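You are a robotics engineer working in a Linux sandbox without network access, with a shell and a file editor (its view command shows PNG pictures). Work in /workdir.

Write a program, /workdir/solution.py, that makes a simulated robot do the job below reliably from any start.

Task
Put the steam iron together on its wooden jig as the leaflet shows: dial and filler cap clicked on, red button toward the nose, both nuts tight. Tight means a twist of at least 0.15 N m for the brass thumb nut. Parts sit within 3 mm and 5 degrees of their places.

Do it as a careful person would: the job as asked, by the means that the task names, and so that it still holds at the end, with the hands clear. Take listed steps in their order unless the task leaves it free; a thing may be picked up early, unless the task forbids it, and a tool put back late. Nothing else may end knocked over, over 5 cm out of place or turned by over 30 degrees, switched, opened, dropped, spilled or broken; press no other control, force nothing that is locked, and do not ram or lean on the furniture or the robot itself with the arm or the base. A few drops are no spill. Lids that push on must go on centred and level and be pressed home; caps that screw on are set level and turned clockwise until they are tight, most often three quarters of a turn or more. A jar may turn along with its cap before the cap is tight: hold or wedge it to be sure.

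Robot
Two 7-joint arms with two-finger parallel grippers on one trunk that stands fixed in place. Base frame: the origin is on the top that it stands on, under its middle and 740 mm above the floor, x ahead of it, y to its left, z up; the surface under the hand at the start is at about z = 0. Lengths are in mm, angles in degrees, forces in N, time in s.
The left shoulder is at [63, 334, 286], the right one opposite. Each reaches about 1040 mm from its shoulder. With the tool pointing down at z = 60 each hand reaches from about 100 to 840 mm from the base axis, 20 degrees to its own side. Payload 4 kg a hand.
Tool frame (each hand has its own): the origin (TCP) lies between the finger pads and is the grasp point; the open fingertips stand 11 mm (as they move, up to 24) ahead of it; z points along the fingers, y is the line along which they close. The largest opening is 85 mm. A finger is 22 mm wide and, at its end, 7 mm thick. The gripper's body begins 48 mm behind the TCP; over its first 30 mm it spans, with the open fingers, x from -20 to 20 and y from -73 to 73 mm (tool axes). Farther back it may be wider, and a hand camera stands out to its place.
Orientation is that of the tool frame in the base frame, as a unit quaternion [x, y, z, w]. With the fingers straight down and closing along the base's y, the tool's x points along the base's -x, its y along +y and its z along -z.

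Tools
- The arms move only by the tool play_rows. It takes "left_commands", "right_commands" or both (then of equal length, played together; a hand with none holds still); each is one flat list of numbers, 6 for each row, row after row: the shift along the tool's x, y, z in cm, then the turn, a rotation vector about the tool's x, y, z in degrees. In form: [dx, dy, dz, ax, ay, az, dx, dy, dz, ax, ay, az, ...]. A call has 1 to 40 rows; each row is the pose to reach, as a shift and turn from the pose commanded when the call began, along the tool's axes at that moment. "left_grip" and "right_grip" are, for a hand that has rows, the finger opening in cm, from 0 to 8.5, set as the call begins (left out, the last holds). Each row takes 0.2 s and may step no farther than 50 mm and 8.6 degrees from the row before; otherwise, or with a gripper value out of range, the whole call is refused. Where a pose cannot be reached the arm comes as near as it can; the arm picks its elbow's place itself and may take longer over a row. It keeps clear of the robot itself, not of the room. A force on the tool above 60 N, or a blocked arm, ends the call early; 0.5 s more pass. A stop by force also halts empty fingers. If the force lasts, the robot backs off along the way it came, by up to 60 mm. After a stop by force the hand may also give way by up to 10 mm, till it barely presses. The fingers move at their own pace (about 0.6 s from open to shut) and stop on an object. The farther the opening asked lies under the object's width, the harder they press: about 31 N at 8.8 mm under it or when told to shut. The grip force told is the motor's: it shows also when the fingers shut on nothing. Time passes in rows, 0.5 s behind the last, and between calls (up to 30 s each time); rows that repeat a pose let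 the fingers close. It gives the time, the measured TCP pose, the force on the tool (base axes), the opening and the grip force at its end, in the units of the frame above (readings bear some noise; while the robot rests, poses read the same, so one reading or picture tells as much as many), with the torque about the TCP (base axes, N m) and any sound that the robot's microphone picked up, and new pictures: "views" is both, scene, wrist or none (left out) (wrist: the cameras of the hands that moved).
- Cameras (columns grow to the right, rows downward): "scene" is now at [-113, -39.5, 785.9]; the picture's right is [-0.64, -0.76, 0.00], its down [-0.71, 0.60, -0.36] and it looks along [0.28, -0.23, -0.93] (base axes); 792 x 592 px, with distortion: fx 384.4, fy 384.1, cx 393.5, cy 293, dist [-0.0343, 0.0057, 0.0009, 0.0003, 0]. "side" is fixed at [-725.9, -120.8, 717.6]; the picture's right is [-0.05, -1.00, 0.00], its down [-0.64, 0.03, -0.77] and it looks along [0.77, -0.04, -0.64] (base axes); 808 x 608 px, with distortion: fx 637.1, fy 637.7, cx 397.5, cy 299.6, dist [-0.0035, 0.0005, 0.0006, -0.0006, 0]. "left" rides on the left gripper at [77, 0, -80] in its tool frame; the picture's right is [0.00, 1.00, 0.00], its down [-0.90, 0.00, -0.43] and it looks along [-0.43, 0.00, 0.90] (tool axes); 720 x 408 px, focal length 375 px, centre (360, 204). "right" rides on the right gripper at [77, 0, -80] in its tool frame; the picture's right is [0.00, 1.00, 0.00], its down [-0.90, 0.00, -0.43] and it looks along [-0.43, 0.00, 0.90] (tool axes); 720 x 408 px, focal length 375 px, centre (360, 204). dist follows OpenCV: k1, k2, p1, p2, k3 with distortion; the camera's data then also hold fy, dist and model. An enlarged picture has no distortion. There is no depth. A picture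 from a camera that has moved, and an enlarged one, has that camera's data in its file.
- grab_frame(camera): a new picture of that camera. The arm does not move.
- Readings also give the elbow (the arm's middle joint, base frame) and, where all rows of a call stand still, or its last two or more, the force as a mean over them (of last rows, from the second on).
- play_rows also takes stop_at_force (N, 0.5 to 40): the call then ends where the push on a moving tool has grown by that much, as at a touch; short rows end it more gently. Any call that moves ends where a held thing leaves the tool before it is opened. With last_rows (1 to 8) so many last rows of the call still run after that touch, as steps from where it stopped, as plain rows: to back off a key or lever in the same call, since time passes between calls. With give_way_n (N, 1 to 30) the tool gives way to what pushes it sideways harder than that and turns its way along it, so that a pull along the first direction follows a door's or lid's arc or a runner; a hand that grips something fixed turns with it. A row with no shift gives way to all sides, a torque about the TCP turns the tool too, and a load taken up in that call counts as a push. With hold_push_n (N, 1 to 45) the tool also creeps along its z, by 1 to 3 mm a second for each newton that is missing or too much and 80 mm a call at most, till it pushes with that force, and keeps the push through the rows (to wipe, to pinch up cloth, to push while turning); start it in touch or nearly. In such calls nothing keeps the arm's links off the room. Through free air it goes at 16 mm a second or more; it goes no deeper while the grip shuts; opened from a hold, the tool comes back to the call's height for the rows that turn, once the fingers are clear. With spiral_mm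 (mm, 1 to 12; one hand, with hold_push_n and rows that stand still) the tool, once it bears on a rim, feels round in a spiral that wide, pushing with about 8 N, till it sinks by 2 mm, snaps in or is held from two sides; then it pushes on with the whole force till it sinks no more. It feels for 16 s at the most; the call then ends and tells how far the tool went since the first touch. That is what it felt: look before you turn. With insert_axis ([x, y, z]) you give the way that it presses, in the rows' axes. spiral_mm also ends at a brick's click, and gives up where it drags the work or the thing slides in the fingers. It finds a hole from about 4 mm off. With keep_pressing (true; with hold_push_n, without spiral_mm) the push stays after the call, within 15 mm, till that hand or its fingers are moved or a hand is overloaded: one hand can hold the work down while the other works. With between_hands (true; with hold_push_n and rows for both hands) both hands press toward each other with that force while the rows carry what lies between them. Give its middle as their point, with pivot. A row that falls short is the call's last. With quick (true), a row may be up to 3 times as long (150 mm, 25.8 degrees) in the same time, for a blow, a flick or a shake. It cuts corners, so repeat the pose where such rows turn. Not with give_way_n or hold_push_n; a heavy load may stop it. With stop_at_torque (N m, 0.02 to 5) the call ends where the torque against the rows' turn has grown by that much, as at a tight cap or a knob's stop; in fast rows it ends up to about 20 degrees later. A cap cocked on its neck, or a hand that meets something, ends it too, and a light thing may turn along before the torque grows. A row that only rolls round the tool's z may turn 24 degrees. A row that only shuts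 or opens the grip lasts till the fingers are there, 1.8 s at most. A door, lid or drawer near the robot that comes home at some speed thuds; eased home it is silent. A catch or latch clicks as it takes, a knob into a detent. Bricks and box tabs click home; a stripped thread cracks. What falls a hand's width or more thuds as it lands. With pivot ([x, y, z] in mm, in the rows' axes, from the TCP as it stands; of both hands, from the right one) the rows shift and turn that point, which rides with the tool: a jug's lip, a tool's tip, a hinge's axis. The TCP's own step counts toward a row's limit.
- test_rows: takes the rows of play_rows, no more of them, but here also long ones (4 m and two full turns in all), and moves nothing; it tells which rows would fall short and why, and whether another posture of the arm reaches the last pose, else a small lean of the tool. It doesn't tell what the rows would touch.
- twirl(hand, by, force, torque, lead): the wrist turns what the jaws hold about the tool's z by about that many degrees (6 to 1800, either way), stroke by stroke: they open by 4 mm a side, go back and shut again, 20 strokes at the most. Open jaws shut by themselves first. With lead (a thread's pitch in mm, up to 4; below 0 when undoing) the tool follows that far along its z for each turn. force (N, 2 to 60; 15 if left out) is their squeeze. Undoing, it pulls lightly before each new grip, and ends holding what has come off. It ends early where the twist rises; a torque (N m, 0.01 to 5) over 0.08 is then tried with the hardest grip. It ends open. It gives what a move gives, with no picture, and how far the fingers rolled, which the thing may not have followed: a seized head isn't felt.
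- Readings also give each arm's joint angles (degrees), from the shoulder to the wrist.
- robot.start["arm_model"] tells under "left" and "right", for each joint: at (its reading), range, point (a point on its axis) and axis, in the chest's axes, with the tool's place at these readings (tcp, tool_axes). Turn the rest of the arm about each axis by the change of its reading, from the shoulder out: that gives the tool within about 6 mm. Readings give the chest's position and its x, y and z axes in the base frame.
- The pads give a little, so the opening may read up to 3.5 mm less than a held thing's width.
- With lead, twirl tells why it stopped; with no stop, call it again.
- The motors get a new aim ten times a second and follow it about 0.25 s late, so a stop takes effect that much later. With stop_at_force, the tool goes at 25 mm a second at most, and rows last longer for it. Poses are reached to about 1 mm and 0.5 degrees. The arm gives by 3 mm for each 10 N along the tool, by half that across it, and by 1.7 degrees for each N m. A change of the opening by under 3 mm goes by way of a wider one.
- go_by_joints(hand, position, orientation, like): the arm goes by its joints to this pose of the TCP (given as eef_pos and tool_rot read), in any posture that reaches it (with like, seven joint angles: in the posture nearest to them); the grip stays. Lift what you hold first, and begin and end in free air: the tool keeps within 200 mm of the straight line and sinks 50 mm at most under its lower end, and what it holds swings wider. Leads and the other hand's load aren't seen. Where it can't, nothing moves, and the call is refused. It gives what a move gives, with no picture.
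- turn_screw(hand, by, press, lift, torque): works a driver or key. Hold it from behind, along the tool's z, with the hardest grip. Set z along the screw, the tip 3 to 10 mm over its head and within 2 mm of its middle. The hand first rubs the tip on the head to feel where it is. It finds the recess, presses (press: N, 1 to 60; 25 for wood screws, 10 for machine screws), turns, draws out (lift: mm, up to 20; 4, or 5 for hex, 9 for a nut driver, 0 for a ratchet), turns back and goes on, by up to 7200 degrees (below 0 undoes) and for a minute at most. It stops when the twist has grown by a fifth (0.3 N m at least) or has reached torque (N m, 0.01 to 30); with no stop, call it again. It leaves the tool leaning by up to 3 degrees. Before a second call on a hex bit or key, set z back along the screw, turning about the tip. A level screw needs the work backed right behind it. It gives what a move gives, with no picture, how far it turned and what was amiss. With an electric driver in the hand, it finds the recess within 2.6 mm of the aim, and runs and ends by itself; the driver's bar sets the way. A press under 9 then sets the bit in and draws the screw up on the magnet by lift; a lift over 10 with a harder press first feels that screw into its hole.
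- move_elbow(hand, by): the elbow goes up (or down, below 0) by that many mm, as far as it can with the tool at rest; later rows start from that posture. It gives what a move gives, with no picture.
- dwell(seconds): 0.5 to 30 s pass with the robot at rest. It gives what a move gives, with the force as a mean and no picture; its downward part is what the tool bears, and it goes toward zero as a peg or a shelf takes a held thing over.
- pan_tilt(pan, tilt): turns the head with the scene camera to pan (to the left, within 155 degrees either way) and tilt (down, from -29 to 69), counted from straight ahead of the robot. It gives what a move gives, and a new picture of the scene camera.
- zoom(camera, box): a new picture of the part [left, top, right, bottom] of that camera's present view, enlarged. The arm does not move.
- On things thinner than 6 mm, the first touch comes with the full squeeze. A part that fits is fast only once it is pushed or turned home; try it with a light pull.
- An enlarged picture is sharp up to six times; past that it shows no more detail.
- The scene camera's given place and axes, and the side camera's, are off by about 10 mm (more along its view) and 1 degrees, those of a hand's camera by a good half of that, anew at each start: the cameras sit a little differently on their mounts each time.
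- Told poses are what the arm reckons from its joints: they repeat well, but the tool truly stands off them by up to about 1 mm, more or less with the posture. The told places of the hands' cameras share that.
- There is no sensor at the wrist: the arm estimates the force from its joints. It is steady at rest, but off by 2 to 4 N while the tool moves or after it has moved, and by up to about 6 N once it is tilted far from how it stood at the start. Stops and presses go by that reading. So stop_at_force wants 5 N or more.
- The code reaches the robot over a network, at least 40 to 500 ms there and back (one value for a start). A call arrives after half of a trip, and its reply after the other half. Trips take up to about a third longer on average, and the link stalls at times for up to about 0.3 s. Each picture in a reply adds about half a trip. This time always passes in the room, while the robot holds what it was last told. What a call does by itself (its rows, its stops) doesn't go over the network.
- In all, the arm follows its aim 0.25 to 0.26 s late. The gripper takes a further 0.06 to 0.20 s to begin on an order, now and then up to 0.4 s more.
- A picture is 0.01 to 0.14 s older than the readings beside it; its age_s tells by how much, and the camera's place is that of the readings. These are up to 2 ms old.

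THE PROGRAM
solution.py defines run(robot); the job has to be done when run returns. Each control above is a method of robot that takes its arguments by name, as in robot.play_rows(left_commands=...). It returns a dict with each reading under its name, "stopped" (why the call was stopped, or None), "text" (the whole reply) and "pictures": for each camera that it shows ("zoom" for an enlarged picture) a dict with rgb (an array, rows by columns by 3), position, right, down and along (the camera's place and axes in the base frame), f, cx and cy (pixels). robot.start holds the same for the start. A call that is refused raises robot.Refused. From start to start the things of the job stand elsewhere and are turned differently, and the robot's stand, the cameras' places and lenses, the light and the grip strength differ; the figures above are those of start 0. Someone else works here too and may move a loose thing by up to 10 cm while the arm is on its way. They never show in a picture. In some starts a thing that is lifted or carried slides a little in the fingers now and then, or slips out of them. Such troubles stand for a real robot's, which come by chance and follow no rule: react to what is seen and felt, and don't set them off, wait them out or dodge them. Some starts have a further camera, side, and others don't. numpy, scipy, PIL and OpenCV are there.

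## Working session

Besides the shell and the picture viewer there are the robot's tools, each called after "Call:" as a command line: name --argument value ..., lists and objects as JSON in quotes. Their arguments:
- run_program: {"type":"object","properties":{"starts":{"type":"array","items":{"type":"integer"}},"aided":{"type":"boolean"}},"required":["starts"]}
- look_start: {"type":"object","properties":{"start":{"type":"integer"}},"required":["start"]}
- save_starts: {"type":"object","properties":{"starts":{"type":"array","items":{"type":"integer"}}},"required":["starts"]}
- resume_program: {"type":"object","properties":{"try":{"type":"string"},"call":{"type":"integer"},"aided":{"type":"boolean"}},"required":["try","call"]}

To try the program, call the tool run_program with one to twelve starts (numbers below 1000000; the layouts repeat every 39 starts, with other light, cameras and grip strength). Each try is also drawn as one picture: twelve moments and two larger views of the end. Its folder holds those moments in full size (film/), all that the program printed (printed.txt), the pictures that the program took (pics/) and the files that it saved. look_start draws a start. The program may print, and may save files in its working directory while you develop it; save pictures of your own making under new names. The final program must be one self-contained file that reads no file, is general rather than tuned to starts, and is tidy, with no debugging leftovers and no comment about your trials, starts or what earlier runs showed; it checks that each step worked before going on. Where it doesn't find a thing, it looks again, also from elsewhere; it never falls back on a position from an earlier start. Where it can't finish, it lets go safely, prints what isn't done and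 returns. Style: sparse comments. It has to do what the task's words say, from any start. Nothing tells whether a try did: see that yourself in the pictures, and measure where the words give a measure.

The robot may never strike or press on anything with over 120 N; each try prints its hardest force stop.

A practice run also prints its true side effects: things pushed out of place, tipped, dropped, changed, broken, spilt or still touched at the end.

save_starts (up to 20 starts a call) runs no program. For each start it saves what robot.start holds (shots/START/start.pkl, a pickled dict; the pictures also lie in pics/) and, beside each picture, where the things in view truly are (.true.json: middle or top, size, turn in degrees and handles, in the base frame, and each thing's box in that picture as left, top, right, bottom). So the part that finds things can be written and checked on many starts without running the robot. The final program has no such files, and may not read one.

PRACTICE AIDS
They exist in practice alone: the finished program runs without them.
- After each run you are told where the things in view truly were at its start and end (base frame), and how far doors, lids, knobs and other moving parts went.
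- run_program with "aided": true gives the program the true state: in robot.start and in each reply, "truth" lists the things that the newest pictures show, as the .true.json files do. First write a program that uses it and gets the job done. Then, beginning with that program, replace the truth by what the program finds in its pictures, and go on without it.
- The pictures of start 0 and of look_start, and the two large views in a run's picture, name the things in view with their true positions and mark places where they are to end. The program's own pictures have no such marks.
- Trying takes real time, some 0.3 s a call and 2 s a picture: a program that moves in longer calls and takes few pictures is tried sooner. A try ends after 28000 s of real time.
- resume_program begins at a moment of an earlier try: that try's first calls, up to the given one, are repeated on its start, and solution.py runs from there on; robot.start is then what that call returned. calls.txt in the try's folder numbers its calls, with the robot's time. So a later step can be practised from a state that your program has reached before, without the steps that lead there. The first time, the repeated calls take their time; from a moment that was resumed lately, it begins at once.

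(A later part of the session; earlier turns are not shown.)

```bash
cd /workdir && wc -l src/*.py && cat tmp/build.sh && cat src/a_head.py src/e_plan.py src/f_rig.py
```

```text
    95 src/a_head.py
    77 src/b_mesh.py
   119 src/b_parts.py
    99 src/c_view.py
   191 src/c_zfind.py
    56 src/c_zlocate.py
    88 src/d_arm.py
   179 src/e_plan.py
   150 src/f_rig.py
   392 src/g_bench.py
   130 src/h_choose.py
   412 src/i_job.py
  1988 total
#!/bin/bash
# build.sh [dev extra files...]: dev build when given "dev"
cd /workdir
if [ "$1" = dev ]; then shift; cat src/*.py dev/hooks.py "$@" > solution.py
else cat src/*.py | grep -v '#dbg' > solution.py; fi
python -c "import ast;ast.parse(open('solution.py').read())" && wc -l solution.py
python -m pyflakes solution.py 2>/dev/null | head
"""Puts the steam iron together on its jig. Lengths in mm, angles in degrees, poses as 4x4 matrices."""
import re
from collections import Counter, namedtuple
from contextlib import suppress
from dataclasses import dataclass
from itertools import chain, islice, product

import cv2
import numpy as np
from numpy.linalg import inv, norm
from scipy.sparse.csgraph import dijkstra
from scipy.spatial import KDTree
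from scipy.spatial.distance import cdist
from scipy.spatial.transform import Rotation

HANDS = ("left", "right")
EX, EY, EZ = np.eye(3)
RANDOM = np.random.default_rng(0)


class Trouble(Exception):
    """A step did not work out."""


def other_than(hand):
    return HANDS[1 - HANDS.index(hand)]


def pose(p=(0, 0, 0), turn=(0, 0, 0)):
    T = np.eye(4)
    T[:3, :3] = Rotation.from_rotvec(np.array(turn, float), degrees=True).as_matrix()
    T[:3, 3] = p
    return T


def nudge(x):
    return pose(x[:3], x[3:6])


def flat(x, y, z=0.0, yaw=0.0):
    return pose((x, y, z), (0, 0, yaw))


def downward(p, yaw, pitch=0.0, roll=0.0):
    """Fingers down, the camera toward yaw. Pitch raises the camera's side."""
    return pose(p, (0, 0, yaw)) @ np.diag([1.0, -1, -1, 1]) @ pose(turn=(0, pitch, 0)) @ pose(turn=(roll, 0, 0))


def raised(T, dz):
    return shifted(T, dz * EZ)


def shifted(T, by):
    T = T.copy()
    T[..., :3, 3] += by
    return T


def apply(T, points):
    return np.asarray(points, float) @ T[:3, :3].T + T[:3, 3]


def turn_of(T):
    return Rotation.from_matrix(T[:3, :3]).as_rotvec(degrees=True)


def yaw_of(T):
    return np.degrees(np.arctan2(T[1, 0], T[0, 0]))


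def lean_of(T):
    return np.degrees(np.arccos(np.clip(T[2, 2], -1, 1)))


def levelled(T):
    return flat(*T[:2, 3], 0, yaw_of(T))


def unit(v):
    return v / (norm(v, axis=-1, keepdims=True) + 1e-12)


def wrap(angle):
    return (angle + 180) % 360 - 180


def apart(A, B):
    """The distance and the angle between two poses."""
    return norm(A[:3, 3] - B[:3, 3]), norm(turn_of(inv(A) @ B))


def placed(T, balls):
    """Balls (x, y, z, radius) carried by one pose or by many."""
    centres = balls[:, :3] @ np.swapaxes(T[..., :3, :3], -1, -2) + T[..., None, :3, 3]
    return np.concatenate([centres, np.broadcast_to(balls[:, 3:], (*centres.shape[:-1], 1))], axis=-1)


class Space:
    """What one arm must keep clear of: things as (kind, pose), walls as (normal, offset), and the rest of the robot."""

    def __init__(self, arm, things, walls, others, floor=0.0, doubt=0.0):
        self.arm, self.balls, self.floor = arm, np.r_[MAST, others], floor
        solids = [(normal[None], np.array([offset])) for normal, offset in [(EZ, 0.0)] + walls]
        for kind, T in things:
            for normals, offsets in HULLS[kind].planes:
                normals = normals @ T[:3, :3].T
                solids.append((normals, offsets + normals @ T[:3, 3] + (doubt if kind == "leaflet" else 0)))
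        self.normals, self.offsets = (np.concatenate(column) for column in zip(*solids))
        self.firsts = np.cumsum([0] + [len(offsets) for _, offsets in solids[:-1]])

    def from_solids(self, balls, table=True):
        heights = np.maximum.reduceat(balls[..., :3] @ self.normals.T - self.offsets, self.firsts, axis=-1)
        return (heights[..., 0 if table else 1:].min(axis=-1) - balls[..., 3]).min(axis=-1)

    @staticmethod
    def from_balls(balls, others):
        gaps = cdist(balls[..., :3].reshape(-1, 3), others[:, :3]) - others[:, 3]
        return (gaps.min(axis=1).reshape(balls.shape[:-1]) - balls[..., 3]).min(axis=-1)

    def hand_room(self, tools, opening, load=None):
        """The gaps of the hand to the things, and to the robot less a reserve; a load counts toward the second."""
        balls = placed(tools, hand_balls(opening))
        gap = np.minimum(self.from_solids(balls), (balls[..., 2] - balls[..., 3]).min(axis=1) - self.floor)
        if load is not None:
            balls = np.concatenate([balls, placed(tools, load)], axis=1)
        return np.minimum(gap, self.from_balls(balls, np.r_[self.balls, self.arm.stand]) - 8)

    def room(self, Q, opening, load=None, carried=False):
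        """For each posture the smallest gap. A load that is not yet carried may touch things."""
        links, tools = self.arm.links(Q)
        gap = np.minimum(self.from_solids(links), self.from_balls(links, self.balls)) - 8
        gap = np.minimum(gap, self.hand_room(tools, opening, load))
        tips = placed(tools, hand_balls(opening)[::3] if load is None else np.r_[hand_balls(opening)[::3], load[::3]])
        upper = norm(tips[:, :, None, :3] - links[:, None, :6, :3], axis=3) - tips[..., 3:] - 60
        gap = np.minimum(gap, upper.min(axis=(1, 2)))
        return np.minimum(gap, self.from_solids(placed(tools, load))) if carried and load is not None else gap

    def postures(self, tools, shifts, opening, load=None):
        """For each tool pose the best posture that also allows a straight shift: costs, postures before and after."""
        cost, before, after = np.full(len(tools), np.inf), np.zeros((len(tools), 7)), np.zeros((len(tools), 7))
        shifts = np.broadcast_to(shifts, (len(tools), 3))
        wrists = norm(tools[:, :3, 3] - self.arm.lengths[2] * tools[:, :3, 2] - self.arm.shoulder, axis=1)
        open_ones = np.flatnonzero((wrists > 230) & (wrists < self.arm.lengths[:2].sum()))
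        if len(open_ones):
            open_ones = open_ones[self.hand_room(tools[open_ones], opening, load) > 0.3]
        for swivels in ([0], [15, -15, 30, -30], [45, -45, 60, -60]):
            if not len(open_ones):
                break
            i, swivel = np.repeat(open_ones, len(swivels)), np.tile(swivels, len(open_ones)).astype(float)
            Q, ok = self.arm.solve(tools[i], swivel)
            first, slack, gap = Q, np.full(len(i), np.inf), np.zeros(len(i))
            for share in np.linspace(0, 1, 7 if shifts.any() else 1):
                i, swivel, first, Q, slack, gap = (column[ok] for column in (i, swivel, first, Q, slack, gap))
                if not len(i):
                    ok = ok[:0]
                    break
                Q, ok = self.arm.reach(Q, shifted(tools[i], share * shifts[i]), 3)
                last = share == 1 or not shifts.any()
                gap = self.room(Q, opening, load, carried=last)
                ok, slack = ok & (gap > (8 if last else 0)), np.minimum(slack, self.arm.slack(Q))
            for k in np.flatnonzero(ok):
                price = abs(swivel[k]) / 15 + 2 * np.exp(-slack[k] / 5) + 2 * np.exp(-gap[k] / 20)
                if price < cost[i[k]]:
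                    cost[i[k]], before[i[k]], after[i[k]] = price, first[k], Q[k]
            open_ones = open_ones[cost[open_ones] > 1 + max(swivels) / 15]
        return cost, before, after

    def waypoints(self, start, goal, count, folded):
        """Postures between two others: lifted and drawn in, or else folded every way to get past the mast."""
        share = np.r_[[0, 1] * 5, RANDOM.random(count)][:, None]
        Q = start + share * (goal - start)
        Q[10:, :3] += RANDOM.normal(0, [20, 5, 20], (count, 3))
        if folded:
            Q[100:, 1:6] = RANDOM.uniform([-25, -20, 60, -20, 5], [20, 20, 142, 20, 110], (count - 90, 5))
        tools = self.arm.forward(Q[:130])[2]
        outward = unit((tools[:, :3, 3] - self.arm.shoulder) * [1, 1, 0])
        tools[:, :3, 3] += RANDOM.uniform(0, 300, (len(tools), 1)) * EZ
        tools[4:, :3, 3] += RANDOM.uniform(-250, 100, (len(tools) - 4, 1)) * outward[4:]
        return np.r_[self.arm.reach(Q[:130], tools)[0], Q[130:]]

    def route(self, start, goal, opening, load=None):
        """Postures to pass through, joined by straight moves of the joints, or None."""
        for count, wanted in ((0, 25), (40, 25), (120, 12), (800, 12), (2500, 10)):
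            nodes = np.array([start, goal])
            if count:
                Q = self.waypoints(start, goal, count, count > 120)
                nodes = np.r_[nodes, Q[(self.arm.slack(Q) > 0) & (self.room(Q, opening, load, True) > wanted)][:600]]
            needed = np.minimum(self.room(nodes, opening, load, True) - 3, wanted)
            lengths = norm((nodes[:, None] - nodes) * [2, 2, 1, 1.5, 0.7, 1, 0.3], axis=2) + 25
            if count > 120:
                lengths *= lengths < np.sort(lengths)[:, min(30, len(nodes) - 1), None]
                lengths = np.maximum(lengths, lengths.T)
            checked = np.zeros(lengths.shape, bool)
            for _ in range(400):
                total, before = dijkstra(lengths, indices=0, return_predecessors=True)
                if np.isinf(total[1]):
                    break
                path = [1]
                while path[0]:
                    path.insert(0, before[path[0]])
                for a, b in zip(path, path[1:]):
                    if not checked[a, b]:
                        steps = np.linspace(nodes[a], nodes[b], int(lengths[a, b] / 3))
                        floor = np.linspace(needed[a], needed[b], len(steps))
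                        checked[a, b] = (self.room(steps, opening, load, True) > floor).all()
                    if not checked[a, b]:
                        lengths[a, b] = lengths[b, a] = 0
                        break
                else:
                    return nodes[path[1:]]
        return None


# ---------------------------------------------------------------- grips

# The width held, the opening to come with, and how far to draw back from the table and to rise over the seat.
Grip = namedtuple("Grip", "width opening retreat rise")
GRIPS = {"plate": Grip(40, 66, 165, 150), "shield": Grip(34.5, 54, 130, 160), "tank": Grip(58.5, 80, 130, 150),
         "handle": Grip(30, 56, 130, 125), "dial": Grip(39, 60, 130, 115), "cap": Grip(24, 46, 130, 115),
         "nut": Grip(23.5, 46, 130, 70)}
# Where the fingertips go in a part's frame: x, y, z, yaw, and what that costs.
SPOTS = {"plate": [(-12, 0, 9, 0, 0), (-43, 0, 9, 180, 0.3)],
         "shield": [(-25, y, 8, yaw, 0) for y in (37.7, -37.7) for yaw in (0, 180)],
         "tank": [(-35, 0, 8, 180, 0), (-20, 0, 8, 0, 0.5)],
         "handle": [(-8, 0, 44, 0, 0), (-3, 0, 44, 180, 0)],
         **{kind: [(0, 0, 3.5, yaw, 0) for yaw in range(-180, 180, 20)] for kind in ROUND}}
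PITCHES = (0, 6, -6, 12, -12, 24, -24, 30, 36, 42, 48)
# How far a rough hold may differ from those: along the part, in yaw, and in roll.
ROUGH = {"plate": ((0,), (0, -25, 25), (0, -10, 10)), "shield": ((0, -45, 45), (0, -25, 25), (0, -10, 10)),
         "tank": ((0, -40, 40), (0, -20, 20), (0, -10, 10)), "handle": ((0, -15), (0, -25, 25), (0, -22, 22, -42, 42)),
         **{kind: ((0,), (0, 5, 10, 15), (0, -4, 4, -8, 8)) for kind in ROUND}}
HEEL = [(-115.3, y, 8, yaw, 1) for y in (-5, 5) for yaw in (90, -90)]


def load_balls(kind, T):
    return np.c_[apply(T, HULLS[kind].points[::2]), np.zeros(len(HULLS[kind].points[::2]))]


def grips(kind, spots, alongs=(0,), skews=(0,), rolls=(0,)):
    """Tool poses in the part's frame, with what each costs."""
    width, found = GRIPS[kind].width, []
    for (x, y, z, yaw, cost), along, skew, roll, pitch in product(spots, alongs, skews, rolls, PITCHES):
        slant, lean = np.sin(np.radians([abs(roll), pitch]))
        z = max(z, (9 if kind == "plate" else 2.5) + (width / 2 + 7) * slant)
        T = downward((x + along, y, z + 8 * abs(lean)), yaw + skew, pitch, roll)
        if kind in ROUND:
            T = shifted(T, 8 * lean * flat(0, 0, 0, yaw + skew)[:3, 0])
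        found.append((cost + abs(pitch) / 8 + abs(along) / 30 + abs(skew) / 12 + abs(roll) / 5, T))
    return np.array([cost for cost, _ in found]), np.array([T for _, T in found]) @ pose((0, 0, -fingertip(width)))


def turning_grips(kind, T):
    """Holds all round a level line through a part at T, about which it can be turned upright; and holds from top to
    bottom, which only serve to get it out of a corner."""
    axis = np.cross(EZ, T[:3, 2]) @ T[:3, :3]
    yaws = range(0, 180, 30) if lean_of(T) > 160 else [np.degrees(np.arctan2(axis[1], axis[0])) + 90]
    pivots, waist = [(0, 8, yaw) for yaw in yaws], 8
    if kind == "handle":
        pivots, waist = [(64, 9, 90), (-63, 9, 90)], 54
    angles = range(-180, 180, 6)
    holds = [downward((x, 0, z), yaw + flip, pitch) for (x, z, yaw), flip, pitch in product(pivots, (0, 180), angles)]
    holds += [downward((0, 0, waist), yaw, 0, roll) for yaw, roll in product(angles, (90, -90))]
    return np.concatenate([holds @ pose((0, 0, depth - fingertip(GRIPS[kind].width))) for depth in (2, 6)])


def as_laid(held):
    """How a part with this pose in the tool stands when the hand has tipped it as near to upright as it can."""
    pitch = np.degrees(np.arctan2(held[0, 2], -held[2, 2]))
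    return downward((0, 0, 0), 0, np.clip(pitch, -40, 56)) @ held


def way_out(tools):
    """The direction in which a hand leaves the table: between straight up and back along its fingers."""
    return unit(EZ - tools[..., :3, 2])


# ---------------------------------------------------------------- moving and looking

class Rig:
    """The robot's controls and latest readings. `lens` corrects a camera's mount, `frame` an arm's reckoning."""

    def __init__(self, robot):
        self.robot, self.state = robot, dict(robot.start)
        chest = np.array(self.state["chest position"])
        self.arms = {hand: Arm(self.state["arm_model"][hand], chest) for hand in HANDS}
        self.lens = {camera: np.eye(4) for camera in (*HANDS, "scene")}
        self.frame = {camera: np.eye(4) for camera in self.lens}
        self.eye, self.blue, self.calibrated, self.sounds = {}, {}, set(), []

    def call(self, name, **arguments):
        try:
            reply = getattr(self.robot, name)(**arguments)
        except self.robot.Refused as refusal:
            raise Trouble(f"{name} was refused: {refusal}") from None
        self.state.update(reply)
        self.sounds += re.findall(r"[a-z]+", " ".join(re.findall(r"^heard:(.*)", reply["text"], re.MULTILINE)))
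        trace(self, name, arguments, reply)  #dbg
        return reply

    def read(self, hand, name):
        return np.array(self.state[f"{hand}_{name}"], float)

    def tool(self, hand):
        T = pose(self.read(hand, "eef_pos"))
        T[:3, :3] = Rotation.from_quat(self.read(hand, "tool_rot")).as_matrix()
        return self.frame[hand] @ T

    def joints(self, hand):
        return self.read(hand, "joint angles")

    def opening(self, hand):
        return float(self.read(hand, "gripper_width"))

    def body(self, hand):
        return self.arms[hand].body(self.joints(hand), self.opening(hand))

    def rows(self, hand, rows, grip=None, **options):
        options[hand + "_commands"] = np.ravel(rows).astype(float).tolist()
        if grip is not None:
            options[hand + "_grip"] = float(np.clip(grip, 0, 85)) / 10
        return self.call("play_rows", **options)

    def grip(self, hand, opening):
        self.rows(hand, np.zeros((3, 6)), opening)

    def rest(self):
        self.call("dwell", seconds=0.5)

    def move(self, hand, goal, pace=25.0, **options):
        """Goes straight to a pose by `pace` mm a row. Returns why it stopped short, if it did."""
        while True:
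            step = inv(self.tool(hand)) @ goal
            whole = np.r_[step[:3, 3] / 10, turn_of(step)]
            count = int(max(10 * norm(whole[:3]) / pace, norm(whole[3:]) / 5)) + 1
            shares = np.arange(1, count + 1)[:38] / count
            stopped = self.rows(hand, np.r_[shares, shares[-1]][:, None] * whole, **options)["stopped"]
            if stopped or count <= 38:
                return stopped
            if norm((inv(self.tool(hand)) @ goal)[:3, 3]) > norm(step[:3, 3]) - 10 * pace:
                return "the arm falls short"

    def wriggle(self, hand, goal, radius):
        """Creeps to a pose in level circles that swell and fade, so that a hole finds its stud."""
        tool, shares = self.tool(hand), np.linspace(0, 1, 39)[1:, None]
        step, phase = inv(tool) @ goal, np.radians(57) * np.arange(38)[:, None]
        swell = radius * np.minimum(4 * shares, 1) * np.minimum(5 - 5 * shares, 1) * (0.85 + 0.15 * np.cos(phase * 0.4))
        circling = swell * (np.cos(phase) * tool[0, :3] + np.sin(phase) * tool[1, :3])
        swaying = 0.7 * np.maximum(swell - 1.2, 0) * np.sin(phase * 0.63) * tool[2, :3]
        rows = np.c_[(shares * step[:3, 3] + circling) / 10, shares * turn_of(step) + swaying]
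        return self.rows(hand, np.r_[rows, rows[-1:]])["stopped"]

    def go(self, hand, goal, within=3.0, **options):
        """Moves through free air and corrects what the joints' friction leaves over."""
        for _ in range(4):
            stopped = self.move(hand, goal, **options)
            if stopped:
                raise Trouble(f"the {hand} arm was stopped: {stopped}")
            miss = inv(self.tool(hand)) @ goal
            if norm(miss[:3, 3]) + 0.5 * norm(turn_of(miss)) < within:
                return
        if norm(miss[:3, 3]) > 4:
            raise Trouble(f"the {hand} arm falls short")

    def advance(self, hand, goal, pace, force=7):
        """Feels its way toward a pose for as long as it gets on. Returns how far off it ends."""
        left = apart(self.tool(hand), goal)[0]
        while True:
            stopped = self.move(hand, goal, pace, stop_at_force=force)
            before, left = left, apart(self.tool(hand), goal)[0]
            if not stopped or left < 4.5 or before - left < 2:
                return left

    def follow(self, hand, postures):
        """Goes by the joints, in hops so short that the robot has no choice of way."""
        arm = self.arms[hand]
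        for goal in postures:
            start = self.joints(hand)
            for hops in range(int(np.abs(goal - start)[:6].max() / 50) + 1, 9):
                Q = np.linspace(start, goal, 2 * hops + 1)
                tools = arm.forward(Q)[2]
                bulge = tools[1::2, :3, 3] - (tools[:-1:2, :3, 3] + tools[2::2, :3, 3]) / 2
                if norm(bulge, axis=1).max() < 70 and bulge[:, 2].min() > -25:
                    break
            for q in Q[2::2]:
                self.hop(hand, q)

    def hop(self, hand, q):
        """Where the robot finds no way by the joints, the same way is taken in short straight moves."""
        arm = self.arms[hand]
        T = arm.tool_at(q)
        try:
            stopped = self.call("go_by_joints", hand=hand, position=T[:3, 3].tolist(), like=q.tolist(),
                                orientation=Rotation.from_matrix(T[:3, :3]).as_quat().tolist())["stopped"]
        except Trouble:
            log("hop refused", hand, self.joints(hand), q, self.joints(other_than(hand)))  #dbg
            for T in arm.forward(np.linspace(self.joints(hand), q, 5)[1:])[2]:
                self.go(hand, self.frame[hand] @ T, 6)
            return
        if stopped:
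            raise Trouble(f"the {hand} arm was stopped: {stopped}")

    def sight(self, camera, picture, whole=True):
        sight = Sight(picture, None if whole and camera == "scene" else self.blue.get(camera))
        sight.camera, sight.told = camera, self.frame[camera] @ sight.T
        sight.T = sight.told @ self.lens[camera]
        balls = np.concatenate([MAST[:-6]] + [self.arms[h].stand if h == camera else self.body(h) for h in HANDS])
        sight.mask_balls(balls + [0, 0, 0, 6 if camera == "scene" else 0])
        if camera != "scene":
            sight.mask_shape(fingers(self.opening(camera)), inv(MOUNT @ self.lens[camera]))
            self.eye[camera] = inv(self.tool(camera)) @ sight.T
        if whole:
            self.blue[camera] = sight.balance()
        return sight

    def look(self, camera):
        return self.sight(camera, self.call("grab_frame", camera=camera)["pictures"][camera])

    def magnify(self, sight, points):
        """An enlarged picture of the part of a fresh sight that holds the points."""
        uv = sight.project(points).clip(0, sight.size)
        half = sight.size * np.clip(((np.ptp(uv, axis=0) + 16) / sight.size).max(), 1 / 6, 1) / 2
        middle = np.clip((uv.min(axis=0) + uv.max(axis=0)) / 2, half, sight.size - half)
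        box = np.r_[middle - half, middle + half].astype(int).tolist()
        return self.sight(sight.camera, self.call("zoom", camera=sight.camera, box=box)["pictures"]["zoom"], False)
```

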